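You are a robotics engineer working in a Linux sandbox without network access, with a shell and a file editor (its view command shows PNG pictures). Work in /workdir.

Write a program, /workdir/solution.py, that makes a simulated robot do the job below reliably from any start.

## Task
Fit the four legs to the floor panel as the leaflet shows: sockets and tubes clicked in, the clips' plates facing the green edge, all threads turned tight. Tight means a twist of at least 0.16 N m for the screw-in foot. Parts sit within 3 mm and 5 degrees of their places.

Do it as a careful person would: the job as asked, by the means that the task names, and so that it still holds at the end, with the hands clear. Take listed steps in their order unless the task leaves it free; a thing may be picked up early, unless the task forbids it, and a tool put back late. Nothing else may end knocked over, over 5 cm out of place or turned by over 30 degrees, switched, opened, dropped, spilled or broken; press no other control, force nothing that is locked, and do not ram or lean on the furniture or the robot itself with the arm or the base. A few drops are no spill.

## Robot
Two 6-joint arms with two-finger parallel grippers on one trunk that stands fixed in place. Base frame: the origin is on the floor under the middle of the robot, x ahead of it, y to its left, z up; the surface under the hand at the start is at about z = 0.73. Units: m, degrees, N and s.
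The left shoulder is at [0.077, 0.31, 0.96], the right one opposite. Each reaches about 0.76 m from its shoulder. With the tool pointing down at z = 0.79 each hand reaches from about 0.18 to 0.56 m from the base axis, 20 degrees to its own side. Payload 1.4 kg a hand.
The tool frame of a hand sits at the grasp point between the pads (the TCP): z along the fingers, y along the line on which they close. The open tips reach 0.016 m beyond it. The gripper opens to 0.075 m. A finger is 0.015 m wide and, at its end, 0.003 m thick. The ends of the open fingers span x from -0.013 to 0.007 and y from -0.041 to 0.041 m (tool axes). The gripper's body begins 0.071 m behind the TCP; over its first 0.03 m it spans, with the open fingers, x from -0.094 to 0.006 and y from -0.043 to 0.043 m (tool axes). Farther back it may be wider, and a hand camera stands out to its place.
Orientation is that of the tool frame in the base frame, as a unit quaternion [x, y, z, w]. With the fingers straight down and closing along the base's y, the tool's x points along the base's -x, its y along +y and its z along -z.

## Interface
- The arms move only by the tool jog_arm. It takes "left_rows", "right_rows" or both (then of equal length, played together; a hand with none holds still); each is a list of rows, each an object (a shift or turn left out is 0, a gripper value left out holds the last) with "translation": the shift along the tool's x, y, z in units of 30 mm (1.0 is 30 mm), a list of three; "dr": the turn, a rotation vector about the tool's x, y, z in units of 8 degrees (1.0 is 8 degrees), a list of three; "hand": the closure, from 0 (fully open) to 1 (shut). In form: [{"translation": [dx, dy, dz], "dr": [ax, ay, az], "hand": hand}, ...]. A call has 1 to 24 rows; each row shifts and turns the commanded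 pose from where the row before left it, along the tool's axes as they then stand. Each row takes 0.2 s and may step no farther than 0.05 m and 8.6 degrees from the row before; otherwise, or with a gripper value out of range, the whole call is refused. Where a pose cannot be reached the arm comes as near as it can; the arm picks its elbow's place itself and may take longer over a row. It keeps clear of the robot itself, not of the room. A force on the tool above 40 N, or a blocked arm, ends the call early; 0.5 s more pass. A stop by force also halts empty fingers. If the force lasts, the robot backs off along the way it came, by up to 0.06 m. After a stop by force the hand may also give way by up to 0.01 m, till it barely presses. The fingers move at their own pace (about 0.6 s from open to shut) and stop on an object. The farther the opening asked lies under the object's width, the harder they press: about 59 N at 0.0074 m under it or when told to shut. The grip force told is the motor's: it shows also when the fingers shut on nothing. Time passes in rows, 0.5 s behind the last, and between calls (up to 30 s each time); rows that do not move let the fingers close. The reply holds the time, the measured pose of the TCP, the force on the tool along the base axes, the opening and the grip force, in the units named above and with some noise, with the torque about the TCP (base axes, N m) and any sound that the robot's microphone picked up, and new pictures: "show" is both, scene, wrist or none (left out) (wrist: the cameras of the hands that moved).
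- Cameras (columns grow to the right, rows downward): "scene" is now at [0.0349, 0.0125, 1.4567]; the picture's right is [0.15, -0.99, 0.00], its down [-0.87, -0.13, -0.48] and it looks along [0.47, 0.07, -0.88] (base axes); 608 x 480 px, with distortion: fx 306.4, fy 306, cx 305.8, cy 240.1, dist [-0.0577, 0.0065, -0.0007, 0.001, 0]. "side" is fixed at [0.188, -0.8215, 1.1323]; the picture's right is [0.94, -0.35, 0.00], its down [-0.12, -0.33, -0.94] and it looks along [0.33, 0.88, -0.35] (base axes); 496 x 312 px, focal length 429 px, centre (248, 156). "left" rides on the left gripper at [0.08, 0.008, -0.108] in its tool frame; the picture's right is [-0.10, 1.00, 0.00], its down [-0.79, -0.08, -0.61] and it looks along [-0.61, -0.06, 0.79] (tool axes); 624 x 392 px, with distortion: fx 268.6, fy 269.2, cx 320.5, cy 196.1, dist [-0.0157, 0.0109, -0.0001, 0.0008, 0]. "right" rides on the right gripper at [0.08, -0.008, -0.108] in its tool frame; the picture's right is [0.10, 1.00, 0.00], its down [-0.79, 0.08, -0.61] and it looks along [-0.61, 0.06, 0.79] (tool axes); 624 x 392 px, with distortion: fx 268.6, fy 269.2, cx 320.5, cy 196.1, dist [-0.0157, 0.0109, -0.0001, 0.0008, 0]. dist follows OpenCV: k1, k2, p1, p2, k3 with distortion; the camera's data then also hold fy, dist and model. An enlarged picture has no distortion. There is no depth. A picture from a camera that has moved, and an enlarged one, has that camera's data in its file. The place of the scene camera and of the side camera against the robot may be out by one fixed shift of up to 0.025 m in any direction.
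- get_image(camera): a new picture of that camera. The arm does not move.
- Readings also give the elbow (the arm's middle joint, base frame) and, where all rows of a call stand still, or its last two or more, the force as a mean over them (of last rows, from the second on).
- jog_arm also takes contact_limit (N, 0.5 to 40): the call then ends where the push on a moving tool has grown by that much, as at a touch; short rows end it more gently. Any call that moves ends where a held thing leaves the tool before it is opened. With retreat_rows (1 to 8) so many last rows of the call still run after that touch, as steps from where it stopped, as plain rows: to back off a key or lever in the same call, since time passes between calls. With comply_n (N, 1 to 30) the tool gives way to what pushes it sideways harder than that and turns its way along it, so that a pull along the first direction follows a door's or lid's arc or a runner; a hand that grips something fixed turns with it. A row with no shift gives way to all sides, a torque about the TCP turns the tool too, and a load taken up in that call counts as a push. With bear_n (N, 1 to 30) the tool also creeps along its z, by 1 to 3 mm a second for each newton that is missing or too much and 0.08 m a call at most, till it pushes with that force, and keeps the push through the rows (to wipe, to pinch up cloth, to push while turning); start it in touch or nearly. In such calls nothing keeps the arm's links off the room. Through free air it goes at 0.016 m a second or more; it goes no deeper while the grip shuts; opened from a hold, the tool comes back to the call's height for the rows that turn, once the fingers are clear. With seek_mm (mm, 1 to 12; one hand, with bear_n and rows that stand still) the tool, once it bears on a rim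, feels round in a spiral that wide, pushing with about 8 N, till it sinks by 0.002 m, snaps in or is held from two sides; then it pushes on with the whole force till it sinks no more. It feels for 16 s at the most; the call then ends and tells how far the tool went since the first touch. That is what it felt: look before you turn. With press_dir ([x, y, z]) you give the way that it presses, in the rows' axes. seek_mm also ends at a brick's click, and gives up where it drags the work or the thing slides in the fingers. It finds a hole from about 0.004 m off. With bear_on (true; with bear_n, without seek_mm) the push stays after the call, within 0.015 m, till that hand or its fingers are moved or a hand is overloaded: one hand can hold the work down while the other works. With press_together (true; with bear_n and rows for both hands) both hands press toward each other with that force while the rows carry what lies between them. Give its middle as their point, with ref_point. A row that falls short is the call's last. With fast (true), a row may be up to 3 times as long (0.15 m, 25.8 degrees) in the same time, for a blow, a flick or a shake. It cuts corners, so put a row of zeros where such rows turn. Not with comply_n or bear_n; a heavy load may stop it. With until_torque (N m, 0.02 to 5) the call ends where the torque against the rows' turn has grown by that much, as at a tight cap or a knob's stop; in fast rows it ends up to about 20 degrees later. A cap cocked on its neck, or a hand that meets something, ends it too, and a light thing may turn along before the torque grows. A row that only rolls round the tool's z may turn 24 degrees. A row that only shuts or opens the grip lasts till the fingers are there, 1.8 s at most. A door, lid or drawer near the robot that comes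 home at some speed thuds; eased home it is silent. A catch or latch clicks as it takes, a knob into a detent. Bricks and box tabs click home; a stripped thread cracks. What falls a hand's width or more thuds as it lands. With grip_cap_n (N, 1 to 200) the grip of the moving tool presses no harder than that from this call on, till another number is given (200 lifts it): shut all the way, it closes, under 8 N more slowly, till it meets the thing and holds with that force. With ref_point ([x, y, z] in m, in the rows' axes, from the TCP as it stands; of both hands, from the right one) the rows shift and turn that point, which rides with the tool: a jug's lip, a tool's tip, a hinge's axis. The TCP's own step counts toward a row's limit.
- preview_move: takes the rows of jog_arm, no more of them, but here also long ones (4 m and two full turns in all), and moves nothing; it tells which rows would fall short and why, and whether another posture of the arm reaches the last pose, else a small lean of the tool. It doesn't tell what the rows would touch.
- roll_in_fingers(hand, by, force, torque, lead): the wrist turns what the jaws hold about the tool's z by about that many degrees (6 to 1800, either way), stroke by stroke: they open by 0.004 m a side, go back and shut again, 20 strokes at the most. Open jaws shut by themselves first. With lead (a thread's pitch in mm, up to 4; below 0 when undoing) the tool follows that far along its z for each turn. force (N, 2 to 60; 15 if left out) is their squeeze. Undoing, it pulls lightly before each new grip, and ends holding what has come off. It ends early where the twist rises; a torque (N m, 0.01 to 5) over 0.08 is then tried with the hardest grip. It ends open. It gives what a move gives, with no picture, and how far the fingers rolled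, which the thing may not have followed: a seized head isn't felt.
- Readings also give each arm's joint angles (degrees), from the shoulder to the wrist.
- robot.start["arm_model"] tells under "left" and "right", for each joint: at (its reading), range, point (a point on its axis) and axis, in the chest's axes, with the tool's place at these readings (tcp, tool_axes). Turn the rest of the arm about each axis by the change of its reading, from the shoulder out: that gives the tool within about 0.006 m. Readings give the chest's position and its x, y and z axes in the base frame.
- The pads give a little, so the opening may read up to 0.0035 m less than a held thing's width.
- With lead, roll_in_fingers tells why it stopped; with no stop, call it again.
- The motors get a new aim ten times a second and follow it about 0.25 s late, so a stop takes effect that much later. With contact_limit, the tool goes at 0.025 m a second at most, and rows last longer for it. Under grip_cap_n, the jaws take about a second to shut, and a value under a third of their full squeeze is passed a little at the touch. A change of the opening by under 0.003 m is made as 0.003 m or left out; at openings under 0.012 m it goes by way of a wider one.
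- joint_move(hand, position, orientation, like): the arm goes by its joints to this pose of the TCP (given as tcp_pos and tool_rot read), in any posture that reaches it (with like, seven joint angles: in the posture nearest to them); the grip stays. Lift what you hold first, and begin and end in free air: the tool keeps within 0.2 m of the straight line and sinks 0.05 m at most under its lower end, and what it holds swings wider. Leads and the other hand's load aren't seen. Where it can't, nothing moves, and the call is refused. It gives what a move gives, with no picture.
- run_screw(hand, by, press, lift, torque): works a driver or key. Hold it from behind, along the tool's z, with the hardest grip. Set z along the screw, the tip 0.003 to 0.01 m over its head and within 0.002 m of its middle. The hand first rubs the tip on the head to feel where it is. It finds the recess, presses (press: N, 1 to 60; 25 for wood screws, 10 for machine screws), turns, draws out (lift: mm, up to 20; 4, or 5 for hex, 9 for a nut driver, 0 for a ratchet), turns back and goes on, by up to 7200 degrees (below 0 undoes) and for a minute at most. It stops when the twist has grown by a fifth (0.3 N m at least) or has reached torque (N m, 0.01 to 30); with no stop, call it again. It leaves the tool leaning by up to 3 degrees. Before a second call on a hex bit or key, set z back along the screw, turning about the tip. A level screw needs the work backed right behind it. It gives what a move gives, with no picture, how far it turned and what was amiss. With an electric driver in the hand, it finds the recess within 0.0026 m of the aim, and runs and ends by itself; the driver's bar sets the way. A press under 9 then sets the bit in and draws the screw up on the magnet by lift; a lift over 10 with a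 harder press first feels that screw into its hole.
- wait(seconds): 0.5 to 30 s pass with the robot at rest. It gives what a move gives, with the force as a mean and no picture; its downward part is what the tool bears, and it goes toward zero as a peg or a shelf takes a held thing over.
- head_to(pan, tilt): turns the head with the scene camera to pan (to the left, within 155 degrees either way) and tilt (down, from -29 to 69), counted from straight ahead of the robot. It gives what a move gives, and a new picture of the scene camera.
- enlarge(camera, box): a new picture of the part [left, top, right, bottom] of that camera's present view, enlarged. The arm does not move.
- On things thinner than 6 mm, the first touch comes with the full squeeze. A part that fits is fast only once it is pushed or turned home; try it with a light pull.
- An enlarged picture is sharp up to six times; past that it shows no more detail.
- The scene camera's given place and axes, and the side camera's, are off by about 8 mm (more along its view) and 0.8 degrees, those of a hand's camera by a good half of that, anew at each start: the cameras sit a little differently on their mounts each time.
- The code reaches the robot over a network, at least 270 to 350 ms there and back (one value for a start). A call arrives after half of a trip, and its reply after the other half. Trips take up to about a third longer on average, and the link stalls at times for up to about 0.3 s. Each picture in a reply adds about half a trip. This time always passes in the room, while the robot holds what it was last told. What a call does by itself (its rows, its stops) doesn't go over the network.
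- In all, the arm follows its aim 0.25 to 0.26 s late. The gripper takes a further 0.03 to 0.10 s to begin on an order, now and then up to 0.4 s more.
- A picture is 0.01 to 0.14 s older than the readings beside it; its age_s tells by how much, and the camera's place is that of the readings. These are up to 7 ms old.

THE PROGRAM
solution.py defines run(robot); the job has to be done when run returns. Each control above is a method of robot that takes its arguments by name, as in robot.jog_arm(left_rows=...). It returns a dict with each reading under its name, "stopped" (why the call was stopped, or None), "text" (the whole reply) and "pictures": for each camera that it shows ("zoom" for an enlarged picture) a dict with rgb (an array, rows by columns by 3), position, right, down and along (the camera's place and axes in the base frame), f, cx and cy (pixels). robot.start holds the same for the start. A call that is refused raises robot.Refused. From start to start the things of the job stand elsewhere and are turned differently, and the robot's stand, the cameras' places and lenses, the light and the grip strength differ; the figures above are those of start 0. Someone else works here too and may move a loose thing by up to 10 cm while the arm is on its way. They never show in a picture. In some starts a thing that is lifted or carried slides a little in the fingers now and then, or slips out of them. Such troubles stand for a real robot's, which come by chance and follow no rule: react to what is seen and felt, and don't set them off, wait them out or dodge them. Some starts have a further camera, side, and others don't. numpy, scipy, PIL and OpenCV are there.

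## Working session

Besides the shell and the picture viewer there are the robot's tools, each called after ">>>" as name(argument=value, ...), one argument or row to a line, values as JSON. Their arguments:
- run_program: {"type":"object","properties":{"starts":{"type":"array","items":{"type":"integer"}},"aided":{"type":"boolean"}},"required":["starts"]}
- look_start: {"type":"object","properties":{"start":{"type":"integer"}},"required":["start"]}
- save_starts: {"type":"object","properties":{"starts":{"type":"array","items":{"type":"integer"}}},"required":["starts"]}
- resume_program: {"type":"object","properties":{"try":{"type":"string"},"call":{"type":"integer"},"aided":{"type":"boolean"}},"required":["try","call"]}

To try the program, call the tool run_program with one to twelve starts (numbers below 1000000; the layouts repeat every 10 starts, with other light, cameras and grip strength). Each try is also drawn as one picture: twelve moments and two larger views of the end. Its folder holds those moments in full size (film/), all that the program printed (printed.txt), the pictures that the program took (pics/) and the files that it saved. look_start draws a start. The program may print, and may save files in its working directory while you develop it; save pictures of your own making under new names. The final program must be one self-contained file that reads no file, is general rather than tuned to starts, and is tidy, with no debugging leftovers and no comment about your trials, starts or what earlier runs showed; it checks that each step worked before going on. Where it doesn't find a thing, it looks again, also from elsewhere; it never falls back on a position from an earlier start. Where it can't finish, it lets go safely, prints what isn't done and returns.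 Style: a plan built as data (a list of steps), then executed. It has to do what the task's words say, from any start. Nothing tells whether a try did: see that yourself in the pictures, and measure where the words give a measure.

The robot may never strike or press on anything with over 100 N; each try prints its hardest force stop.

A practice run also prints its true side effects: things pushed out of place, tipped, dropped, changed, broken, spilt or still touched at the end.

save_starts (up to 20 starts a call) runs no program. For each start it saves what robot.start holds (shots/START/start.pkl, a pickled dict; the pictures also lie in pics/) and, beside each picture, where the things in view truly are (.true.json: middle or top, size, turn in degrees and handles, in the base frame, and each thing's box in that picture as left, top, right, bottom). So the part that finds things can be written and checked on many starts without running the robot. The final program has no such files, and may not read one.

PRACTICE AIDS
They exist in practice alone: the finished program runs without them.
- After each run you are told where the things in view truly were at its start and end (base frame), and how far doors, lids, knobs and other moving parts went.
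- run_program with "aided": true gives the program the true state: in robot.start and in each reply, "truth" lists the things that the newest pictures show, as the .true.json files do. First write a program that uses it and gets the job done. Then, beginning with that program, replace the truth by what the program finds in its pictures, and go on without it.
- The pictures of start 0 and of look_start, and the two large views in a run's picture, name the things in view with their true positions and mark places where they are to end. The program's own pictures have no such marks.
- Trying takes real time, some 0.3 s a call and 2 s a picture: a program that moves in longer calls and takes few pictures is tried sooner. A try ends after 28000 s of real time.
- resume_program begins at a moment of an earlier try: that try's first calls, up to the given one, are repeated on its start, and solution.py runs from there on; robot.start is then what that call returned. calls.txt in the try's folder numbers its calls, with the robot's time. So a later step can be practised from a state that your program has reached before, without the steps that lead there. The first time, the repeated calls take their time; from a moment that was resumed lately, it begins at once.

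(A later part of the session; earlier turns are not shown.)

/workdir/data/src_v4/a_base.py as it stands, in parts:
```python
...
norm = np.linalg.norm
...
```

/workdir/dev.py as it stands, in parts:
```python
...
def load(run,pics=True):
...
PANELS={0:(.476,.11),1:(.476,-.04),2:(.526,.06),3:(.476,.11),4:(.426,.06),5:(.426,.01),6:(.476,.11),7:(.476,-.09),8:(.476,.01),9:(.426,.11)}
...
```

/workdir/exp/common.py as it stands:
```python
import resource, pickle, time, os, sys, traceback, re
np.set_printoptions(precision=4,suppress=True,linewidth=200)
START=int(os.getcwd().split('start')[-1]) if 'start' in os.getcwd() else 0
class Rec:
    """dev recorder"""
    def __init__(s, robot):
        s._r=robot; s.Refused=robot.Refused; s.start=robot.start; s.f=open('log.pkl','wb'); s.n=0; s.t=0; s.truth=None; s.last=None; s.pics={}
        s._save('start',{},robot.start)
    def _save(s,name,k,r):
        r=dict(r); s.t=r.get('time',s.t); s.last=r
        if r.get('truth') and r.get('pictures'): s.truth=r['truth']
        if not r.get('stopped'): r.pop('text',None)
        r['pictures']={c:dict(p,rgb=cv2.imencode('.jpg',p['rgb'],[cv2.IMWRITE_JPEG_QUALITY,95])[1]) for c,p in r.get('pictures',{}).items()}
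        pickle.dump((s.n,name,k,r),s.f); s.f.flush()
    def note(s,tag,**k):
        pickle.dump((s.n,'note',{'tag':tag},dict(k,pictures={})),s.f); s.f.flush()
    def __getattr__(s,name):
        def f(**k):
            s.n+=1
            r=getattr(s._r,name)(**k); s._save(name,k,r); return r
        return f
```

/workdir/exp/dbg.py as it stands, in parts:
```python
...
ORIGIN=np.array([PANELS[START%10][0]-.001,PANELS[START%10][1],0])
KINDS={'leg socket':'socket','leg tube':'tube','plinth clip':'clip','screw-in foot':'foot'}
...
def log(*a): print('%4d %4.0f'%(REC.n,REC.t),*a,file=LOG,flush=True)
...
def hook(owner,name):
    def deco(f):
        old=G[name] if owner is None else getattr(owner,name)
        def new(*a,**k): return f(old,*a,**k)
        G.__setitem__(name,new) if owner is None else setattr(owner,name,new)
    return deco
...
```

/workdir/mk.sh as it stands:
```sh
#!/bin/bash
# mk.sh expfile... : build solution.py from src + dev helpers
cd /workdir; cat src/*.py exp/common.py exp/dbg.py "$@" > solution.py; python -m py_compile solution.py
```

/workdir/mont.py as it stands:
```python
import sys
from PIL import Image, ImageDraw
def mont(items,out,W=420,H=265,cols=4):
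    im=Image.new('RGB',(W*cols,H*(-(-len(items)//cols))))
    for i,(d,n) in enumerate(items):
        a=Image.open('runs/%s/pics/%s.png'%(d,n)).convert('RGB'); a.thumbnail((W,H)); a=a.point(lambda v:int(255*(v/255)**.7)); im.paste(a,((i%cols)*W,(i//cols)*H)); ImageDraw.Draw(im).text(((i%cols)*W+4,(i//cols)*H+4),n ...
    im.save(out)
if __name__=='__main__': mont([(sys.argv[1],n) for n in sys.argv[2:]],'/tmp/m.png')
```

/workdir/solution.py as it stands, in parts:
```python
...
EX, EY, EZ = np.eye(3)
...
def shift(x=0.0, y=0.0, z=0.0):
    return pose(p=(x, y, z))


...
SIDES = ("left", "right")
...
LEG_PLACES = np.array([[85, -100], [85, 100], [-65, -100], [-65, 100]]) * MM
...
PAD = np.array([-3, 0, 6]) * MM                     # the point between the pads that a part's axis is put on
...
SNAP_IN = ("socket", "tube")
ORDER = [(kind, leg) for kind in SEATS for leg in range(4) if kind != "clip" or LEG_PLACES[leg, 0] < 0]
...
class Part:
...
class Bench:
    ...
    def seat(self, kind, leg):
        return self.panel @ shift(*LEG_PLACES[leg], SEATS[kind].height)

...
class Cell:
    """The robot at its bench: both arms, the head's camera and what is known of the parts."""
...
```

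```bash
cd /workdir; cat dev.py | head -40; cat > jolt.py <<'E'
from dev import *
import glob,re
for f in sorted(glob.glob('runs/02[024-7]_start*/log.pkl')+glob.glob('runs/03[45]_start*/log.pkl')):
    run=f.split('/')[1]; s=int(run.split('start')[1])%10; O=np.array([PANELS[s][0]-.001,PANELS[s][1],0])
    try: L=load(run,False)
    except Exception as e: print(run,e); continue
    txt=open('runs/%s/log.txt'%run).read()
    steps=[(int(m[1]),int(m[2])) for m in re.finditer(r'^ *(\d+) +\d+ STEP (\d+)',txt,re.M)]
    first=min([n for n,i in steps if i>=12],default=None)
    if first is None: continue
    slips=len(re.findall('left the tool',txt))+len([1 for m in re.finditer(r'hand \w+ x\d+ .*?moved \((\S+) (\S+) (\S+)\|',txt) if np.linalg.norm([float(x) for x in m.groups()])>4])
    last={}; out=[]
    for n,nm,k,r in L:
        if n>=first-3 and r.get('truth') and r.get('pictures'):
            for t in r['truth']:
                if 'clip' in t['name']:
                    p=(np.array(t['centre'])-O)*1e3; key=3 if p[1]<0 else 4
                    step=[i for m,i in steps if m<n][-1]
                    if key in last and abs(t['yaw']-last[key][0])>=2 and step>=12 and last[key][2]>=12: out.append('c%d %d->%d @%d..%d(s%d..%d)'%(key,last[key][0],t['yaw'],last[key][1],n,last[key][2],step))
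                    last[key]=(t['yaw'],n,step)
    print(run,'slips',slips,' | '.join(out))
E
timeout 550 python jolt.py
```

```text
import pickle, glob, json, numpy as np, cv2, sys
np.set_printoptions(precision=4,suppress=True,linewidth=200)
def load(run,pics=True):
    if not run.startswith('runs/'): run='runs/'+run
    f=open(run+'/log.pkl','rb'); out=[]
    while True:
        try: n,name,k,r=pickle.load(f)
        except Exception: break
        if pics:
            for p in r['pictures'].values(): p['rgb']=cv2.imdecode(p['rgb'],1)
        out.append((n,name,k,r))
    return out
def dec(p):
    return dict(p,rgb=cv2.imdecode(p['rgb'],1)) if p['rgb'].ndim<3 else p
def save(name,rgb): cv2.imwrite('v/'+name+'.png',np.ascontiguousarray(rgb[...,::-1]) if rgb.ndim==3 else rgb)
def grid(ims,cols,w=None):
    ims=[np.dstack([i]*3) if i.ndim==2 else i for i in ims]
    if w: ims=[cv2.resize(i,(w,int(i.shape[0]*w/i.shape[1])),interpolation=cv2.INTER_AREA if i.shape[1]>w else cv2.INTER_CUBIC) for i in ims]
    h=max(i.shape[0] for i in ims); w=max(i.shape[1] for i in ims)
    W=np.zeros((h*((len(ims)+cols-1)//cols),w*cols,3),np.uint8)
    for j,i in enumerate(ims): W[(j//cols)*h:(j//cols)*h+i.shape[0],(j%cols)*w:(j%cols)*w+i.shape[1]]=i
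    return W
PANELS={0:(.476,.11),1:(.476,-.04),2:(.526,.06),3:(.476,.11),4:(.426,.06),5:(.426,.01),6:(.476,.11),7:(.476,-.09),8:(.476,.01),9:(.426,.11)}
def truth(s):
    th={}
    for f in glob.glob(f'/workdir/shots/{s%20}/pics/*.true.json'):
        for t in json.load(open(f))['things']: th[(t['name'],tuple(t['centre']))]=t
    return [t for k,t in sorted(th.items())]
def src(*names):
    g=sys._getframe(1).f_globals
    for f in sorted(glob.glob('/workdir/src/*.py')):
        if not names or f.split('/')[-1][0] in names: exec(compile(open(f).read(),f,'exec'),g)
def draw(view,shape,T,im=None,col=None):
    g=sys._getframe(1).f_globals
    if im is None: im=(255*np.minimum(view.rgb/255.,1)**.6).astype(np.uint8)
    P,t,K=shape.edges(g['apply'](g['inverse'](T),view.eye)); uv=view.project(g['apply'](T,P)); ok=view.shows(uv)
    for (u,v),k in zip(uv[ok],K[ok]): cv2.circle(im,(int(u*8),int(v*8)),6,col or [(255,0,0),(0,255,0),(255,255,0),(255,0,255)][k],-1,cv2.LINE_AA,3)
    return im
def scene_views(run):
    g=sys._getframe(1).f_globals; View=g['View']
020_start10 slips 1 
020_start11 slips 1 c3 -90->-88 @653..665(s14..14)
020_start12 slips 1 c3 -90->-92 @717..729(s14..14) | c3 -92->-103 @730..806(s14..15)
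020_start13 slips 0 
022_start15 slips 2 c3 -89->-77 @739..748(s14..14)
022_start16 slips 0 c4 -89->-91 @465..550(s12..13) | c3 -90->-92 @465..550(s12..13)
022_start17 slips 1 c4 -89->-86 @897..905(s15..15)
022_start19 slips 1 
022_start34 slips 3 
024_start40 slips 2 c3 -89->-70 @628..636(s14..14)
024_start41 slips 2 
024_start42 slips 2 c4 -89->-93 @442..451(s12..12)
024_start43 slips 0 c3 -90->-100 @747..827(s14..15)
024_start45 slips 0 c4 -89->-116 @845..859(s15..15)
024_start47 slips 0 
024_start48 slips 0 
025_start51 slips 2 c3 -89->-91 @549..639(s13..14) | c4 -90->-92 @549..639(s13..14)
025_start52 slips 3 
025_start54 slips 1 
025_start55 slips 1 
025_start56 slips 1 c4 -90->-98 @901..907(s15..15) | c4 -98->-78 @926..1005(s15..16)
025_start57 slips 0 c4 -88->-81 @777..787(s15..15)
025_start58 slips 1 c3 -90->-92 @635..714(s14..15) | c4 -92->-89 @747..762(s15..15)
025_start59 slips 0 c3 -89->-96 @664..745(s14..15)
026_start60 slips 3 
026_start63 slips 0 
026_start64 slips 1 
026_start65 slips 0 c3 -88->-71 @663..743(s14..15) | c4 -91->-96 @761..776(s15..15)
026_start66 slips 0 
026_start67 slips 0 
026_start68 slips 0 c3 -89->-93 @630..708(s14..15) | c3 -93->-97 @752..828(s15..16) | c4 -92->-99 @752..828(s15..16)
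026_start69 slips 2 c3 -89->-92 @466..548(s12..13) | c4 -89->-92 @466..548(s12..13) | c3 -92->-77 @680..758(s14..15)
027_start70 slips 1 
027_start71 slips 1 
027_start72 slips 1 
027_start73 slips 0 c3 -89->-83 @645..724(s14..15)
027_start74 slips 0 c3 -89->-95 @366..378(s12..12)
027_start76 slips 0 
027_start78 slips 0 c4 -91->-97 @741..821(s15..16)
027_start79 slips 0 
034_start80 slips 0 c4 180->-169 @746..822(s15..16)
034_start81 slips 0 c3 -175->-140 @689..696(s14..14)
034_start82 slips 0 c3 81->84 @756..840(s14..15)
034_start84 slips 2 
034_start85 slips 2 c4 168->166 @715..730(s15..15)
034_start87 slips 1 c3 38->35 @923..1003(s14..15) | c4 -160->179 @1025..1104(s15..16)
034_start88 slips 4 c4 60->56 @790..869(s15..16)
034_start89 slips 1 c3 174->166 @639..723(s14..15)
035_start90 slips 1 c3 -150->-152 @515..592(s13..14) | c4 18->15 @515..592(s13..14)
035_start91 slips 2 c4 170->-171 @888..965(s15..16)
035_start93 slips 1 c3 7->16 @384..483(s12..13)
035_start94 slips 0 
035_start95 slips 0 
035_start96 slips 0 
035_start97 slips 1 c3 39->42 @760..841(s14..15) | c3 42->38 @856..863(s15..15) | c3 38->45 @864..940(s15..16) | c4 -160->91 @864..940(s15..16)
035_start99 slips 0 c4 -135->-138 @428..510(s12..13) | c3 58->61 @641..718(s14..15) | c4 -138->145 @751..828(s15..16)
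```

```bash
cd /workdir; cat > jolt2.py <<'E'
from dev import *
for spec in sys.argv[1:]:
    run,a,b=spec.split(','); a,b=int(a),int(b); s=int(run.split('start')[1])%10; O=np.array([PANELS[s][0]-.001,PANELS[s][1],0]); print('==',spec)
    for n,nm,k,r in load(run,False):
        if a<=n<=b and nm!='note':
            side='left' if 'left_rows' in k else 'right' if 'right_rows' in k else None
            line='%d %s '%(n,nm[:3])
            if side: line+='r%d %s F%s w%.4f '%(len(k[side+'_rows']),((np.array(r[side+'_tcp_pos'])-O)*1e3).round(1),r[side+'_wrist_force'],r[side+'_width'])+str(r.get('heard',''))
            if r.get('truth') and r.get('pictures'):
                for t in r['truth']:
                    p=(np.array(t['centre'])-O)*1e3
                    if abs(p[0]+65)<20 and abs(abs(p[1])-100)<20 and (p[1]>0)==(spec_y>0 if (spec_y:=globals().get('Y',0)) else p[1]>0): line+=' |%s %d,%d,%d y%d t%s'%(t['name'].split()[-1][:2],*p.round(),t['yaw'],t.get('tilt'))
            print(line[:330])
E
sed -i 's/ and (p\[1\]>0)==(spec_y>0 if (spec_y:=globals().get(.Y.,0)) else p\[1\]>0)//' jolt2.py; python jolt2.py 024_start40,627,637 024_start45,844,860 025_start57,776,788 022_start15,738,749
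```

```text
== 024_start40,627,637
627 jog r2 [-70.6 -83.8 909.5] F[-2.2, -2.7, -2.0] w0.0468  |cl -72,-100,792 y-89 t0 |cl -73,99,792 y-89 t0 |so -66,100,765 y44 t0 |tu -65,-100,809 y143 t0 |fo -64,-98,877 y46 t0 |so -65,-100,765 y-58 t0 |tu -66,100,809 y-70 t0
628 enl  |cl -72,-100,792 y-89 t0 |cl -73,99,792 y-89 t0 |so -66,100,765 y44 t0 |tu -65,-100,809 y143 t0 |fo -64,-98,877 y46 t0 |so -65,-100,765 y-58 t0 |tu -66,100,809 y-70 t0
629 jog r3 [-70.1 -84.3 913.5] F[3.6, 3.2, -0.8] w0.0468 
630 jog r6 [-71.4 -84.6 903.8] F[-4.3, -4.4, 0.3] w0.0468 
631 jog r4 [-71.4 -85.7 892.6] F[-0.6, 0.7, 8.3] w0.0468 
632 jog r3 [-71.2 -85.5 894.8] F[0.5, 0.2, 0.4] w0.0468 
633 jog r3 [-71.2 -85.8 894.9] F[-2.3, -1.7, -1.4] w0.0468 
634 jog r3 [-71.2 -85.7 895. ] F[-0.7, -0.1, -0.2] w0.0616 
635 jog r8 [-81.3 -97.4 942.2] F[-0.1, 0.6, -2.2] w0.0616 
636 jog r7 [-73.9 -89.  936.4] F[-4.1, -3.5, -2.3] w0.0616  |cl -72,-103,792 y-70 t0 |cl -73,99,792 y-89 t0 |so -66,100,765 y44 t0 |tu -65,-100,809 y143 t0 |fo -65,-100,863 y46 t0 |so -65,-100,765 y-58 t0 |tu -66,100,809 y-70 t0
637 enl  |cl -72,-103,792 y-70 t0 |cl -73,99,792 y-89 t0 |so -66,100,765 y44 t0 |tu -65,-100,809 y143 t0 |fo -65,-100,863 y46 t0 |so -65,-100,765 y-58 t0 |tu -66,100,809 y-70 t0
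== 024_start45,844,860
844 jog r2 [-68.  105.2 899. ] F[-0.7, -1.2, 0.0] w0.0480  |cl -72,101,792 y-89 t0 |cl -74,-100,792 y-89 t0 |so -66,-100,765 y61 t0 |tu -66,-100,809 y-176 t0 |fo -66,100,880 y-42 t9 |so -65,100,765 y-153 t0 |tu -65,100,809 y-122 t0 |fo -66,-100,854 y-108 t0
845 enl  |cl -72,101,792 y-89 t0 |cl -74,-100,792 y-89 t0 |so -66,-100,765 y61 t0 |tu -66,-100,809 y-176 t0 |fo -66,100,880 y-42 t9 |so -65,100,765 y-153 t0 |tu -65,100,809 y-122 t0 |fo -66,-100,854 y-108 t0
846 jog r3 [-66.6 105.9 898.8] F[-0.6, -1.0, -0.3] w0.0480 
847 jog r3 [-66.8 105.9 898.9] F[3.5, 2.0, -1.0] w0.0480 
848 jog r3 [-66.9 105.9 898.9] F[3.6, 2.8, -0.1] w0.0480 
849 jog r3 [-67.9 105.3 898.5] F[-0.7, 0.3, -0.9] w0.0480 
850 jog r6 [-68.5 104.7 892.4] F[-4.4, -2.1, 2.2] w0.0480 
851 jog r4 [-66.3 107.1 882.3] F[1.3, 0.2, 6.8] w0.0480 
852 jog r3 [-66.4 107.8 884.6] F[-1.8, -2.1, -0.6] w0.0480 
853 jog r3 [-66.2 107.6 884.7] F[0.9, -0.8, -0.3] w0.0480 
854 jog r3 [-66.2 107.4 884.7] F[0.6, 1.3, 0.4] w0.0628 
855 jog r7 [-52.9  83.3 924.7] F[-0.8, -0.2, -2.8] w0.0628 
856 jog r17 [  34.3 -345.4  968.8] F[5.7, -2.0, 1.2] w0.0628 
857 jog r17 [-316.2 -583.5 1003.6] F[1.4, -3.9, 1.5] w0.0628 
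858 joi 
859 jog r19 [-66.3 106.7 931.1] F[-4.7, 3.6, -3.0] w0.0616  |cl -70,103,792 y-116 t0 |cl -74,-99,792 y-89 t0 |so -66,-100,765 y61 t0 |tu -66,-100,809 y-176 t0 |fo -62,101,865 y-55 t15 |so -65,100,765 y-153 t0 |tu -65,100,809 y-122 t0 |fo -66,-100,854 y-108 t0
860 enl  |cl -70,103,792 y-116 t0 |cl -74,-99,792 y-89 t0 |so -66,-100,765 y61 t0 |tu -66,-100,809 y-176 t0 |fo -62,101,865 y-55 t15 |so -65,100,765 y-153 t0 |tu -65,100,809 y-122 t0 |fo -66,-100,854 y-108 t0
== 025_start57,776,788
776 jog r2 [-65.4  97.3 897.7] F[4.9, 4.6, 0.3] w0.0469  |cl -71,-100,792 y-92 t0 |cl -70,101,792 y-88 t0 |tu -63,101,809 y179 t0 |fo -62,101,878 y73 t0 |so -63,101,765 y126 t0 |fo -65,-99,854 y126 t0 |tu -65,-99,809 y150 t0 |so -65,-99,765 y-106 t0
777 enl  |cl -71,-100,792 y-92 t0 |cl -70,101,792 y-88 t0 |tu -63,101,809 y179 t0 |fo -62,101,878 y73 t0 |so -63,101,765 y126 t0 |fo -65,-99,854 y126 t0 |tu -65,-99,809 y150 t0 |so -65,-99,765 y-106 t0
778 jog r3 [-64.3  97.8 897.7] F[0.3, 0.3, -0.4] w0.0469 
779 jog r3 [-65.2  98.6 897.6] F[0.0, 0.4, -0.5] w0.0469 
780 jog r3 [-64.7  98.1 897.6] F[0.2, 0.7, -0.3] w0.0469 
781 jog r6 [-65.7  97.5 891.2] F[-5.2, -4.6, 1.5] w0.0469 
782 jog r4 [-67.   97.5 880.8] F[-0.2, 0.1, 10.4] w0.0469 
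783 jog r3 [-66.2  97.  882.3] F[-2.6, -2.2, 0.5] w0.0469 
784 jog r3 [-66.   96.7 882.5] F[1.9, 1.6, 0.6] w0.0469 
785 jog r3 [-65.9  96.6 882.5] F[1.2, 1.6, 0.4] w0.0619 
786 jog r8 [-79.8  84.6 927.6] F[-1.0, 0.0, -2.8] w0.0619 
787 jog r6 [-70.2  91.1 928.5] F[-9.2, -5.9, -4.0] w0.0619  |cl -71,-100,792 y-92 t0 |cl -69,101,792 y-81 t0 |tu -63,101,809 y179 t0 |fo -63,101,863 y73 t0 |so -63,101,765 y126 t0 |fo -65,-99,854 y126 t0 |tu -65,-99,809 y150 t0 |so -65,-99,765 y-106 t0
788 enl  |cl -71,-100,792 y-92 t0 |cl -69,101,792 y-81 t0 |tu -63,101,809 y179 t0 |fo -63,101,863 y73 t0 |so -63,101,765 y126 t0 |fo -65,-99,854 y126 t0 |tu -65,-99,809 y150 t0 |so -65,-99,765 y-106 t0
== 022_start15,738,749
738 jog r2 [-63.2 -97.5 897.9] F[5.6, 4.4, 0.3] w0.0465  |cl -71,100,792 y-90 t0 |cl -73,-99,792 y-89 t0 |so -66,-100,765 y65 t0 |tu -66,-100,809 y23 t0 |so -65,100,765 y-157 t0 |tu -65,100,809 y-121 t0 |fo -63,-97,881 y-108 t1
739 enl  |cl -71,100,792 y-90 t0 |cl -73,-99,792 y-89 t0 |so -66,-100,765 y65 t0 |tu -66,-100,809 y23 t0 |so -65,100,765 y-157 t0 |tu -65,100,809 y-121 t0 |fo -63,-97,881 y-108 t1
740 jog r3 [-63.5 -98.4 897.9] F[3.8, 2.6, 0.1] w0.0465 
741 jog r3 [-64.5 -99.1 897.7] F[1.7, 2.0, 0.7] w0.0465 
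742 jog r6 [-65.8 -99.  889. ] F[0.0, -1.2, 1.9] w0.0465 
743 jog r4 [-65.7 -99.6 878.5] F[-0.9, -0.2, 7.2] w0.0465 
744 jog r3 [-65.9 -99.4 879.5] F[-1.7, -0.8, -0.1] w0.0465 
745 jog r3 [-66.1 -98.9 879.6] F[0.9, 1.9, 0.7] w0.0465 
746 jog r3 [-66.1 -98.4 879.7] F[1.1, 1.6, 0.2] w0.0616 
747 jog r8 [ -65.9 -101.4  927.4] F[-0.4, 0.4, -2.8] w0.0616 
748 jog r4 [ -67.1 -100.7  931.9] F[1.9, 0.6, -1.6] w0.0616  |cl -71,100,792 y-90 t0 |cl -71,-101,792 y-77 t0 |so -66,-100,765 y65 t0 |tu -66,-100,809 y23 t0 |so -65,100,765 y-157 t0 |tu -65,100,809 y-121 t0 |fo -66,-100,863 y-108 t0
749 enl  |cl -71,100,792 y-90 t0 |cl -71,-101,792 y-77 t0 |so -66,-100,765 y65 t0 |tu -66,-100,809 y23 t0 |so -65,100,765 y-157 t0 |tu -65,100,809 y-121 t0 |fo -66,-100,863 y-108 t0
```

```bash
cd /workdir; grep -n "def search_panel" -A22 src/c_vision.py; grep -n "def locate_camera" -A45 src/c_vision.py; cat src/d_world.py | sed -n 1,171p
```

```text
290:def search_panel(view):
291-    """The panel's rough pose: where its edges have wood within and none without."""
292-    tries = corners(np.arange(-0.11, 0.111, 0.006), np.arange(-0.11, 0.111, 0.006), np.arange(-30, 31, 3) * DEG)
293-    rim = corners((-0.115, 0.135), np.linspace(-0.13, 0.13, 9), [PANEL_TOP])
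294-    sides = corners(np.linspace(-0.1, 0.12, 8), (-0.15, 0.15), [PANEL_TOP])
295-    outward = np.concatenate([np.sign(rim) * EX, np.sign(sides) * EY]) * 0.009
296-    poses, warmth = pose(rot(tries[:, 2:] * EZ), tries * [1, 1, 0]), view.warmth(4)
297-    within, without = (sample(warmth, view.project(apply(poses, np.concatenate([rim, sides]) + way * outward)))
298-                       for way in (-1, 1))
299-    return poses[(within - without).sum(1).argmax()]
300-
301-
302-# --------------------------------------------------------------------------------------
303-# Finding the loose parts
304-# --------------------------------------------------------------------------------------
305-
306-def tilted(*tilts):
307-    """Axes of a round part for each (tilt from upright in degrees, number of directions)."""
308-    return [tool_axes(k * 2 * np.pi / count, np.pi - tilt * DEG) for tilt, count in tilts for k in range(count)]
309-
310-
311-def spun(tip, count):
312-    return [rot(EZ * k * 2 * np.pi / count) @ rot(tip * DEG) for k in range(count)]
225:def locate_camera(view, panel, pivot, covariance, play, reaches, landmarks=()):
226-    """Corrects the view's camera from the woodwork's edges, and the pose of the panel, which lies loose.
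227-
228-    Play is how far the panel may have slid. Landmarks are (view, shape, pose on the panel) of things fitted to it.
229-    Returns the panel's pose, the camera's covariance, and the edges of the board and of the panel.
230-    """
231-    prior = np.diag(np.concatenate([np.zeros(6), [play ** 2, play ** 2, (play / 0.2) ** 2]]))
232-    prior[:6, :6] = covariance
233-    drift = np.zeros(9)
234-    for reach in reaches:
235-        groups = [Edges(view, FIXTURE_EDGES, np.eye(4), reach, True), Edges(view, PANEL_EDGES, panel, reach, True)]
236-        for own_view, shape, T in landmarks:
237-            own_view.camera = view.camera
238-            groups.append(Edges(own_view, shape, panel @ T, reach, True))
239-        rows = [np.column_stack([g.rows(pivot), g.rows(panel[:3, 3])[:, [0, 1, 5]] * (g is not groups[0])])
240-                for g in groups]
241-        step, doubt = robust_step(np.concatenate(rows), np.concatenate([g.error for g in groups]), prior, drift)
242-        drift += step
243-        view.camera = inverse(turned_about(np.eye(4), pivot, step[:6])) @ view.camera
244-        panel = turned_about(panel, panel[:3, 3], np.array([*step[6:8], 0, 0, 0, step[8]]))
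245-    return panel, doubt[:6, :6], groups[0], groups[1]
246-
247-
248-def search_board(view):
249-    """The board's pose in the frame of the view's camera pose, from the pattern of blue and wood."""
250-    cell = 5 * MM
251-    xs, ys = np.arange(0.05, 1.0, cell), np.arange(-0.9, 0.9, cell)
252-    grid = np.stack(np.broadcast_arrays(xs[:, None], ys, BOARD_TOP), -1)
253-    flat = sample(view.warmth(), view.project(grid))
254-    local = np.stack(np.broadcast_arrays(np.arange(-0.2, 0.22, cell)[:, None], np.arange(-0.49, 0.49, cell), 0.0), -1)
255-    best = (-1.0, None)
256-    for yaw in np.arange(-24, 25, 2) * DEG:
257-        pattern = (ground(local @ rot(EZ * yaw)) != BOARD_TOP).astype(np.float32)
258-        _, score, _, (column, row) = cv2.minMaxLoc(cv2.matchTemplate(flat, pattern, cv2.TM_CCOEFF_NORMED))
259-        if score > best[0]:
260-            best = (score, pose(rot(EZ * yaw), np.array([xs[row], ys[column], 0]) - local[0, 0]))
261-    return best[1] if best[0] > 0.4 else None
262-
263-
264-def shown_ground(view, panel, border):
265-    """Points on and round the board that the view shows, and which of them are on the blue."""
266-    points = corners(np.arange(-0.185, 0.21, 0.011), np.arange(-0.48, 0.49, 0.011), [0])
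267-    points[:, 2] = ground(points, panel)
268-    points = points[view.shows(view.project(points), border)]
269-    return points, points[:, 2] == BOARD_TOP
270-
# --------------------------------------------------------------------------------------
# Keeping clear: the hand and arm as balls, the bench as boxes
# --------------------------------------------------------------------------------------

OPEN = 0.075
PAD = np.array([-3, 0, 6]) * MM                     # the point between the pads that a part's axis is put on
LENS = np.array([80, 0, -108]) * MM                 # about where the hand's camera is
FINGER_BALLS = np.array([(x, r, z, r) for z, r, xs in (
    (14.5, 1.5, (-4.5, 0, 5)), (7, 2, (-10, -3, 4.5)), (-3, 2.5, (-18, -7, 4.5)), (-14, 3.5, (-25, -11, 4)),
    (-28, 6, (-33, -16, 2)), (-44, 11, (-48, -26, -3)), (-58, 12, (-80, -56, -30, -4))) for x in xs]) * MM
HAND_BALLS = np.array([(x, y, -84, 20) for x in (-76, -44, -12) for y in (-30, 0, 30)]
                      + [(-44, 0, -120, 33), (-44, 0, -165, 36), (15, 0, -130, 13), (40, 0, -130, 13),
                         (65, 0, -128, 14), (89, -8, -122, 16), (89, 8, -122, 16)]) * MM
PART_BALLS = {kind: np.array(balls) * MM for kind, balls in {
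    "socket": [(0, 0, 8, 29)], "tube": [(0, 0, z, 19) for z in (12, 36, 60, 84)],
    "foot": [(0, 0, 7, 26), (0, 0, -14, 12)], "clip": [(0, 0, 9, 23), (-24, 0, 9, 23)]}.items()}


def hand_balls(width):
    finger = FINGER_BALLS + [0, width / 2, 0, 0]
    return np.concatenate([finger, finger * [1, -1, 1, 1], HAND_BALLS])


def hand_pieces(width):
    """The fingers and the gripper's body as convex pieces in the tool's frame."""
    cuts = [corners((x0, x1), (0, thick), (z,)) * MM + EY * width / 2
            for z, x0, x1, thick in ((16, -6, 6.5, 2.5), (-13, -28, 7.5, 7), (-45, -52, 8, 22), (-66, -94, 8, 22))]
    finger = [np.concatenate(pair) for pair in zip(cuts, cuts[1:])]
    return finger + [piece * [1, -1, 1] for piece in finger] + [corners((-96, 8), (-60, 60), (-100, -60)) * MM]


def link_balls(joints):
    """Balls along the upper arm, forearm and wrist, from the joints' points (..., 6, 3)."""
    spans = ((1, 2, (0.35, 0.7, 1.0), 0.055), (2, 3, (0.25, 0.5, 0.75, 1.0), 0.045), (3, 4, (0.5,), 0.042))
    centres = [joints[..., a, :] * (1 - t) + joints[..., b, :] * t for a, b, ts, _ in spans for t in ts]
    return np.stack(centres, -2), np.array([radius for _, _, ts, radius in spans for _ in ts])


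def slab(x0, x1, y0, y1, top, bottom=0.68):
    low, high = np.array([x0, y0, bottom]), np.array([x1, y1, top])
    return pose(p=(low + high) / 2), (high - low) / 2


LEAFLET = (shift(0.212, 0.13, TABLE_TOP) @ pose(rot(EY * 27 * DEG)) @ shift(0.05, 0, 0.185),
           np.array([0.05, 0.27, 0.125]))
TOOL_STAND = (slab(0.224, 0.29, -0.361, -0.183, 0.795), slab(0.222, 0.276, -0.25, -0.206, 0.957),
              slab(0.239, 0.271, -0.327, -0.295, 0.927))
ROBOT_BODY = (slab(-0.17, 0.172, -0.45, 0.45, 0.86, 0.78), slab(-0.05, 0.05, -0.05, 0.05, 1.6))


@dataclass(frozen=True)
class Seat:
    """How a kind of part goes onto a leg."""
    height: float                                   # of the part's origin when it is pushed in
    tip: float                                      # z of its leading end
    depth: float                                    # how far it slides in
    carrier: str                                    # the part that it goes onto


SEATS = {"socket": Seat(0.757, -0.011, 0.011, None), "tube": Seat(0.761, 0.0, 0.022, "socket"),
         "clip": Seat(0.783, 0.0, 0.073, "tube"), "foot": Seat(0.865, -0.022, 0.013, "tube")}
SNAP_IN = ("socket", "tube")
ORDER = [(kind, leg) for kind in SEATS for leg in range(4) if kind != "clip" or LEG_PLACES[leg, 0] < 0]
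LAST_LEG = ORDER[-1][1]
THREAD_PITCH, THREAD_TURN = 3 * MM, 1095 * DEG      # from where the foot drops in to its stop


@dataclass(eq=False)
class Part:
    kind: str
    pose: np.ndarray
    state: str = "loose"                            # loose, held, placed (on its leg, not yet home) or fitted
    leg: int = None
    shifted: bool = False                           # whether it has been set down where there is room round it
    hemmed: bool = False                            # whether the fingers have to graze what is next to it
    turned: float = 0.0                             # how far a foot has been screwed in

    @property
    def shape(self):
        return (SHAPES if self.leg is None else MOUNTED)[self.kind]

    @property
    def middle(self):
        return apply(self.pose, self.shape.middle)

    @property
    def pieces(self):
        return [apply(self.pose, piece) for piece in self.shape.pieces]


class Bench:
    """What stands round the robot, in the board's frame."""

    def __init__(self, base):
        self.parts = []
        self.panel = np.eye(4)
        self.base = base                            # the pose of the robot's base
        self.berth = 0.0                            # extra room to be given to the legs

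    def move_panel(self, T):
        for part in self.parts:
            if part.leg is not None:
                part.pose = T @ inverse(self.panel) @ part.pose
        self.panel = T

    def seat(self, kind, leg):
        return self.panel @ shift(*LEG_PLACES[leg], SEATS[kind].height)

    def on_leg(self, kind, leg):
        return next((part for part in self.parts if part.kind == kind and part.leg == leg), None)

    def loose(self, kind):
        return [part for part in self.parts if part.kind == kind and part.state == "loose"]

    def ahead(self, kind, berth=0.0):
        """The bench as it will be when only the last part of this kind is left to fit."""
        bench = copy.copy(self)
        bench.berth = berth
        bench.parts = [part for part in self.parts if part.state == "loose"]
        bench.parts += [Part(k, self.seat(k, leg), "fitted", leg) for k, leg in ORDER[:ORDER.index((kind, LAST_LEG))]]
        return bench

    def fitted(self, kind, leg):
        part = self.on_leg(kind, leg)
        return part is not None and part.state == "fitted"

    def askew(self, clip):
        """How far a clip on its leg is turned from facing the green edge."""
        x = self.panel[:3, :3].T @ clip.pose[:3, 0]
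        return np.arctan2(x[1], x[0])

    def looks_home(self, part, askew):
        highest = SEATS[part.kind].height + (-4.5 if part.kind == "foot" else 3) * MM
        return part.pose[2, 3] < highest and (part.kind != "clip" or abs(self.askew(part)) < askew)

    def missing(self, kind):
        """How many parts of this kind are not accounted for."""
        return sum(k == kind for k, _ in ORDER) - sum(part.kind == kind for part in self.parts)

    def on_panel(self, point):
        x, y, _ = apply(inverse(self.panel), point)
        return PANEL[0] < x < PANEL[1] and PANEL[2] < y < PANEL[3]

    def gap(self, centres, radii, skip=(), most=0.06, woodwork=True):
        """The least gap between each set of balls (..., balls, 3) and everything but the skipped parts."""
        shape = centres.shape[:-1]
        centres, radii = centres.reshape(-1, 3), np.broadcast_to(radii, shape).ravel()
        gap = np.full(len(centres), most)
        low = np.flatnonzero(centres[:, 2] - radii < 0.885 + most)
        panel, panel_half = slab(*PANEL)
        floor = [slab(*block) for block in (TABLE, BOARD, *RACKS)] + [(self.panel @ panel, panel_half)]
        lowest = low[centres[low, 2] - radii[low] < RACKS[:, 4].max() + most]
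        tall = [LEAFLET, *TOOL_STAND] + [(self.base @ T, half) for T, half in ROBOT_BODY]
        for boxes, chosen, margin in ((floor if woodwork else [], lowest, 0), (tall, slice(None), 0.008)):
            for T, half in boxes:
                a, b, c = abs(T[:3, :3].T @ (centres[chosen] - T[:3, 3]).T) - half[:, None]
                outside = np.sqrt(np.maximum(a, 0) ** 2 + np.maximum(b, 0) ** 2 + np.maximum(c, 0) ** 2)
                inside = np.minimum(np.maximum(np.maximum(a, b), c), 0)
                gap[chosen] = np.minimum(gap[chosen], outside + inside - radii[chosen] - margin)
        x, y, z = centres[low].T
        for part in self.parts:
            if part.state != "held" and part not in skip:
                px, py, pz = part.middle
                wide = radii + self.berth if self.berth and part.leg is not None else radii
                near = low[(x - px) ** 2 + (y - py) ** 2 + (z - pz) ** 2 < (part.shape.radius + most + wide[low]) ** 2]
                if len(near):
                    distance = part.shape.distance(apply(inverse(part.pose), centres[near]))
                    gap[near] = np.minimum(gap[near], distance - wide[near])
        return gap.reshape(shape).min(-1)
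```

```bash
cd /workdir; for r in 036_start5676 036_start5454; do echo $r; ls runs/$r/pics | grep png | sort -n | grep -v zoom | sed 's/.png//' | tr '\n' ' '; echo; done; python cv3.py 036_start5232 036_start5343 2>&1 | tail -12
```

```text
036_start5676
000_left 000_right 000_scene 000_side 003_scene 004_scene 016_right 018_right 019_right 021_right 025_left 027_left 028_left 030_left 033_left 045_left 052_left 069_left 077_left 083_left 101_left 108_left 114_left 129_left 138_left 146_left 153_left 157_left 163_left 169_left 175_left 180_left 202_left 212_left 225_right 235_right 241_right 260_right 270_right 285_left 292_left 299_left 323_right 337_scene 349_right 359_right 366_right 377_right 384_right 408_left 433_right 444_right 459_left 467_left 474_left 492_left 502_left 508_left 517_left 522_left 533_left 543_left 551_left 555_left 567_left 570_left 577_left 582_left 600_left 619_scene 632_left 648_right 659_right 666_right 681_left 786_right 795_right 802_right 818_left 910_right 920_right 928_right 942_left 1028_right 1036_right 1045_right 1054_right 1062_right 1069_right 1074_right 1087_left 1169_scene 
036_start5454
000_left 000_right 000_scene 000_side 003_scene 004_scene 016_right 018_right 019_right 021_right 025_left 027_left 028_left 030_left 033_left 045_left 054_left 066_left 075_left 081_left 099_left 109_left 116_left 128_left 136_left 144_left 167_left 177_left 192_right 200_right 207_right 227_left 237_left 243_left 260_right 267_right 275_right 297_right 321_right 330_right 337_right 347_right 353_right 365_right 368_right 382_scene 394_left 410_scene 421_left 431_left 442_left 452_left 457_left 469_left 478_left 486_left 496_left 502_left 511_left 515_left 525_left 531_right 540_right 544_right 555_right 643_left 652_left 659_left 673_left 713_scene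 724_scene 740_scene 756_scene 767_scene 783_scene 799_scene 810_scene 826_scene 842_scene 853_scene 869_scene 885_scene 896_scene 912_scene 928_scene 939_scene 955_scene 971_scene 982_scene 998_scene 
```

```bash
cd /workdir; python mont.py 036_start5676 567_left 570_left 577_left 582_left 600_left 601_zoom 619_scene 632_left 648_right 659_right 681_left 1169_scene; cp /tmp/m.png /tmp/m2.png;  python mont.py 036_start5454 297_right 321_right 330_right 337_right 347_right 353_right 365_right 368_right 382_scene 394_left 410_scene 421_left; cat cv3.py
```

```text
from cv2_ import *
import time
from multiprocessing import Pool
def job(run):
    import os
    out=[]
    try: b,view=head(run)
    except Exception as e: return run+' ERR '+repr(e)
    finder=Finder(view.copy(),b.panel); shape=MOUNTED['clip']; doubt=spread([0.7*MM,0.7*MM,1.5*MM],[1,1,6])
    for leg in range(4): finder.claim(SHAPES['foot'],finder.seated('foot',b.seat('foot',leg)).pose)
    for leg in (3,2):
        seat=b.seat('clip',leg); res=[]
        for off in (0,2.5):
            t=time.time(); fs=[fit(shape,finder.view,seat@pose(rot(EZ*(a+off)*DEG)),doubt,np.array([3,2,1.2,1])*MM,seat[:3,3]) for a in np.arange(0,360,5)]
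            sc=np.array([finder.score(shape,f) for f in fs]); yaw=np.array([np.arctan2(*(b.panel[:3,:3].T@f.pose[:3,0])[[1,0]])/DEG for f in fs]); i=sc.argmax()
            res.append('%5.1f %.2f (other %.2f)'%(yaw[i],sc[i],sc[abs(yaw-yaw[i])>3].max()))
        worst=[]
        for off in (0,5,7.5,10):
            fs=[fit(shape,finder.view,seat@pose(rot(EZ*(a+off)*DEG)),doubt,np.array([3,2,1.2,1])*MM) for a in np.arange(0,360,15)]
            f=max(fs,key=lambda f:finder.score(shape,f)); worst.append('%.0f'%(np.arctan2(*(b.panel[:3,:3].T@f.pose[:3,0])[[1,0]])/DEG))
        out.append(' '.join(res)+' old:'+','.join(worst))
    return run[4:]+' pan %.1f | '%(np.arctan2(b.panel[1,0],b.panel[0,0])/DEG)+' | '.join(out)+' %.1fs'%0
if __name__=='__main__':
    runs=[d.split('/')[1] for r in sys.argv[1:] for d in sorted(glob.glob('runs/%s_start*'%r)) if '3565' not in d]
    with Pool(4) as p:
        for l in p.imap(job,runs): print(l,flush=True)
```

View /tmp/m2.png

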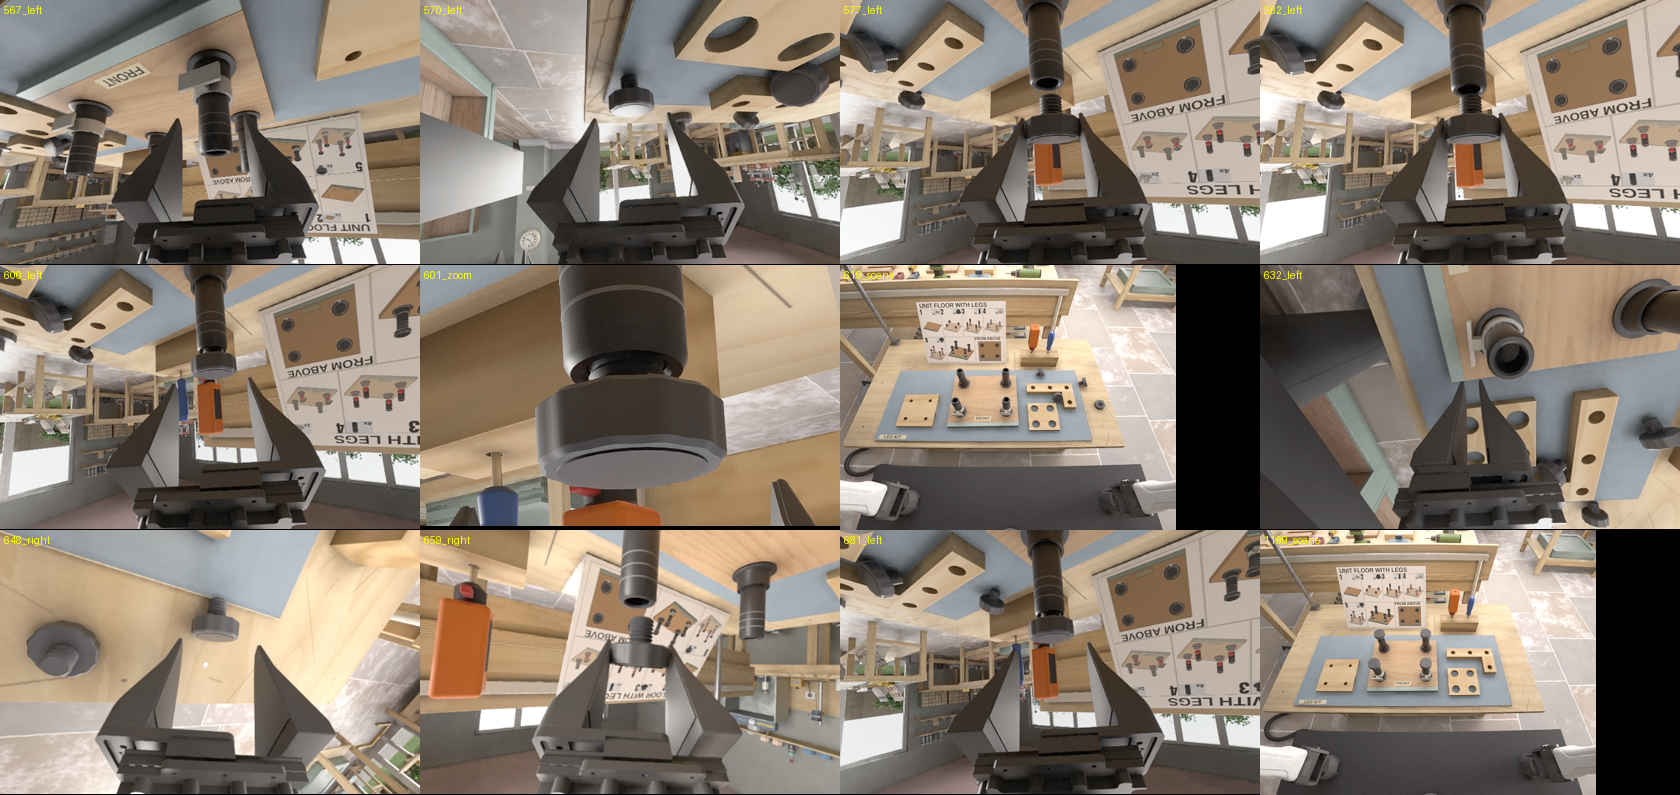

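View /tmp/m.png

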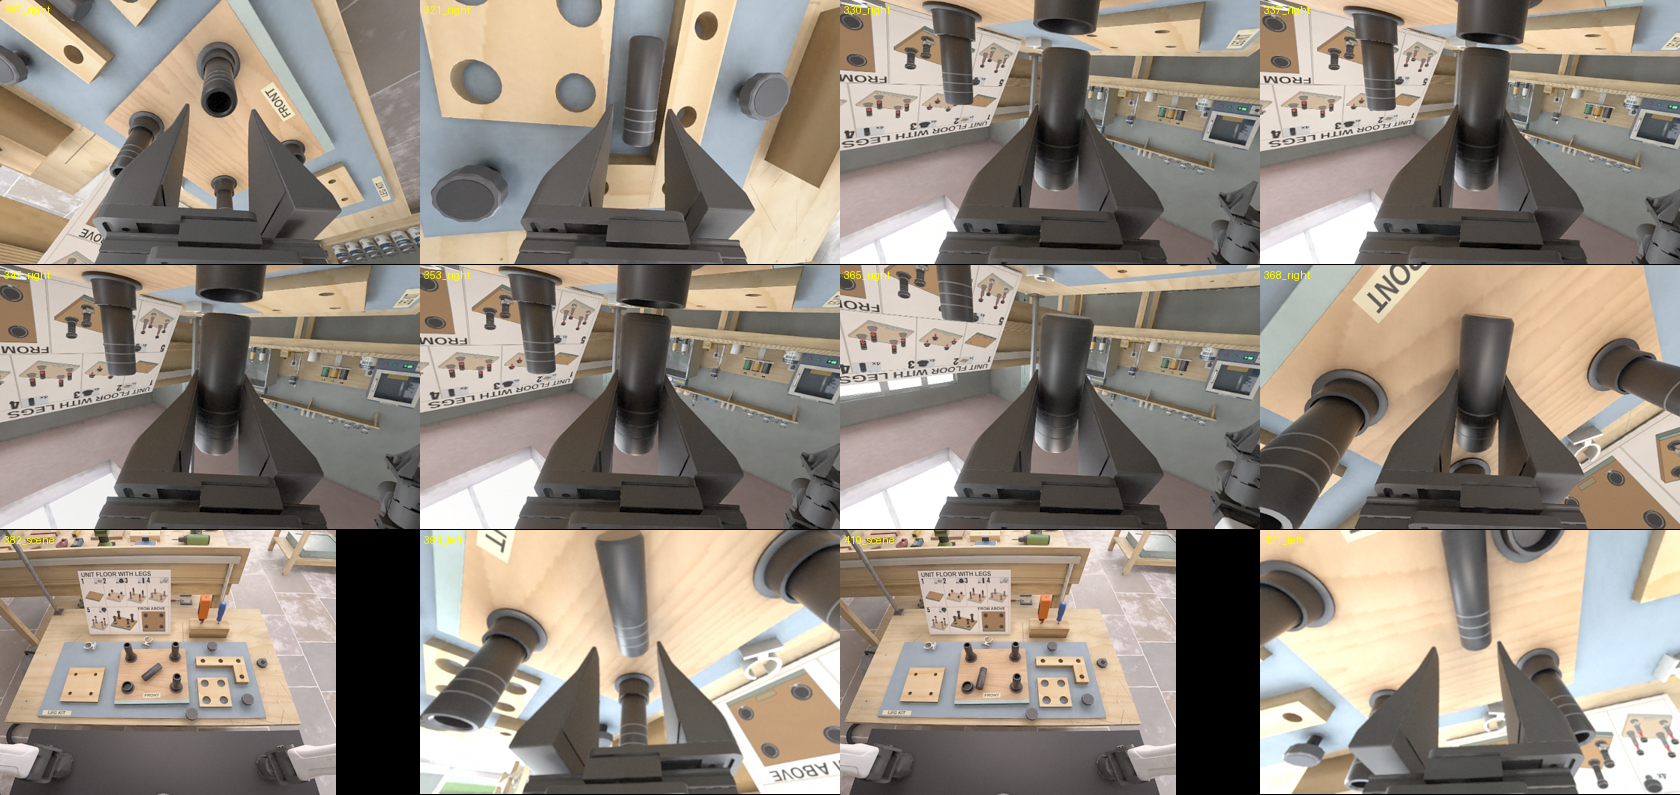

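```bash
cd /workdir; cat > exp/jolt.py <<'E'
MOST_TROUBLES=4
WATCH={'on':False,'last':{}}
def things(r):
    out={}
    for t in r.get('truth') or []:
        p=(np.array(t['centre'])-ORIGIN)*1e3; k=KINDS.get(t['name'])
        if k in('clip','foot','tube') and p[2]>780 and p[2]<868:
            leg=int(norm(p[:2]/1e3-LEG_PLACES,axis=1).argmin())+1; out[k[0]+str(leg)]=(*p.round().astype(int).tolist(),int(t['yaw']),t.get('tilt'))
    return out
_get=Rec.__getattr__
def getter(s,name):
    f=_get(s,name)
    def g(**k):
        extra=WATCH['on'] and name=='jog_arm'
        if extra: k['show']='both' if k.get('show') else 'scene'
        r=f(**k)
        if extra:
            now=things(r); side='left' if 'left_rows' in k else 'right'; rows=k[side+'_rows']
            ch={a:b for a,b in now.items() if a in WATCH['last'] and WATCH['last'][a]!=b and (a[0]!='f' or WATCH['last'][a][:2]!=b[:2])}
            big=[a for a in ch if a[0]=='c' and abs(ch[a][3]-WATCH['last'][a][3])>=2]
            log('  W',side[0],'r%d'%len(rows),'turn %d'%sum(norm(x.get('dr',[0]))*8 for x in rows),'w %.1f'%(r[side+'_width']*1e3),'g',r[side+'_gripper_force'],'F',r[side+'_wrist_force'],'seen',''.join(sorted(a for a in now if a[0]=='c')),{a:(WATCH['last'][a],b) for a,b in ch.items()} or '','JOLT' if big else '',r.get('heard',''),r['stopped'] or '')
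            WATCH['last'].update(now)
        return r
    return g
Rec.__getattr__=getter
_find=Cell.find_board
def find_board(c):
    _find(c)
    c.bench.parts+=[Part(k,c.bench.seat(k,l),'fitted',l) for k,l in ORDER if k in SNAP_IN]
    c.bench.parts+=[Part('foot',shift(0,0,-.009)@c.bench.seat('foot',0),'fitted',0)]
Cell.find_board=find_board
@hook(None,'screw_in')
def _(old,*a,**k):
    WATCH['on']=True
    try: old(*a,**k)
    finally: WATCH['on']=False
_run2=_run
def _run(robot):
    s=robot.start
    log('START',{k:v for k,v in s.items() if k.startswith('left') or k in('time','stopped','heard')})
    r=robot.get_image(camera='scene'); log('TRUTH',things(r),[(t['name'],t['centre'],t['yaw'],t.get('tilt')) for t in r['truth'] if 'panel' in t['name']]); WATCH['last']=things(r)
    robot.get_image(camera='left')
    R=Rotation.from_quat(s['left_tool_rot']).as_matrix(); down=R.T@-EZ
    WATCH['on']=True
    robot.jog_arm(left_rows=[{'dr':(down*7.5/8).tolist(),'hand':1}]*6+[{'hand':1}]*2,ref_point=PAD.tolist())
    robot.jog_arm(left_rows=[{'hand':0.15}]*3)
    robot.jog_arm(left_rows=[{'translation':[0,0,-.3]}]*6)
    p=np.array(robot.last['left_tcp_pos']); R=Rotation.from_quat(robot.last['left_tool_rot']).as_matrix()
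    robot.jog_arm(left_rows=[{'translation':(R.T@np.array([-.3,.5,.25])).tolist()}]*6)
    WATCH['on']=False
    robot.start=dict(robot.last,pictures={a:robot.get_image(camera=a)['pictures'][a] for a in SIDES})
    _run2(robot)
E
./mk.sh exp/jolt.py; grep -n "robot.start" src/*.py
```

```text
src/e_arm.py:112:        self._read(robot.start)
src/e_arm.py:113:        mount = inverse(forward(side, self.q)) @ stated_camera(robot.start["pictures"][side])
```

>>> resume_program(
  try="036_start5454",
  call=649,
  aided=true,
)

```text
start 5454: the program ran to its end; ended at 1479 s after 192 calls; force stops 0; side effects: none; picture: runs/037_start5454/film.png
truly, at the start (base frame, m): plinth clip middle [0.579, 0.376, 0.748], turned -3.0 degrees; plinth clip middle [0.609, 0.092, 0.748], turned -115.0 degrees; leg socket middle [0.28, 0.289, 0.758], turned 148.0 degrees; leg tube middle [0.439, -0.163, 0.786], turned -69.0 degrees; screw-in foot middle [0.564, -0.216, 0.758], turned 175.0 degrees; leg socket middle [0.504, 0.279, 0.757], turned -49.0 degrees; leg tube middle [0.439, -0.229, 0.755], turned -177.0 degrees; screw-in foot middle [0.301, -0.326, 0.758], turned -169.0 degrees; leg socket middle [0.386, 0.253, 0.758], turned -159.0 degrees; leg tube middle [0.541, -0.152, 0.755], turned 160.0 degrees; screw-in foot middle [0.244, -0.101, 0.758], turned -155.0 degrees; leg socket middle [0.386, 0.496, 0.757], turned -66.0 degrees; leg tube middle [0.604, -0.025, 0.755], turned -155.0 degrees; screw-in foot middle [0.489, -0.447, 0.749], turned 24.0 degrees; leg kit board middle [0.425, 0.06, 0.747], turned -90.0 degrees; electric cross screwdriver middle [0.679, -0.168, 0.889], turned -90.0 degrees
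truly, at the end (base frame, m): 
truly, parts that move: way bar (green end pushed in: it drives in; red: o slides from -5 (shut) to 5 (open) mm: 5 at the start, 5 to 5 on the way, 5 at the end; electric cross screwdriver shaft turns from 0 (shut) to 360 (open) degrees: -0 at the start, -0 to -0 on the way, -0 at the end
While trying to find the kit and learn where the hands are: the panel is not to be made out.
While trying to find the kit and learn where the hands are: the panel is not to be made out.
While trying to find the kit and learn where the hands are: the panel is not to be made out.
While trying to find the kit and learn where the hands are: the panel is not to be made out.
Not done: find the kit and learn where the hands are; move parts that the legs would hem in; slide a clip onto leg 3, its plate toward the green edge; slide a clip onto leg 4, its plate toward the green edge; screw in the foot of leg 2 till it is tight; screw in the foot of leg 3 till it is tight; screw in the foot of leg 4 till it is tight; park the hands and inspect the work.
calls 192 time 1470 cpu 13
```

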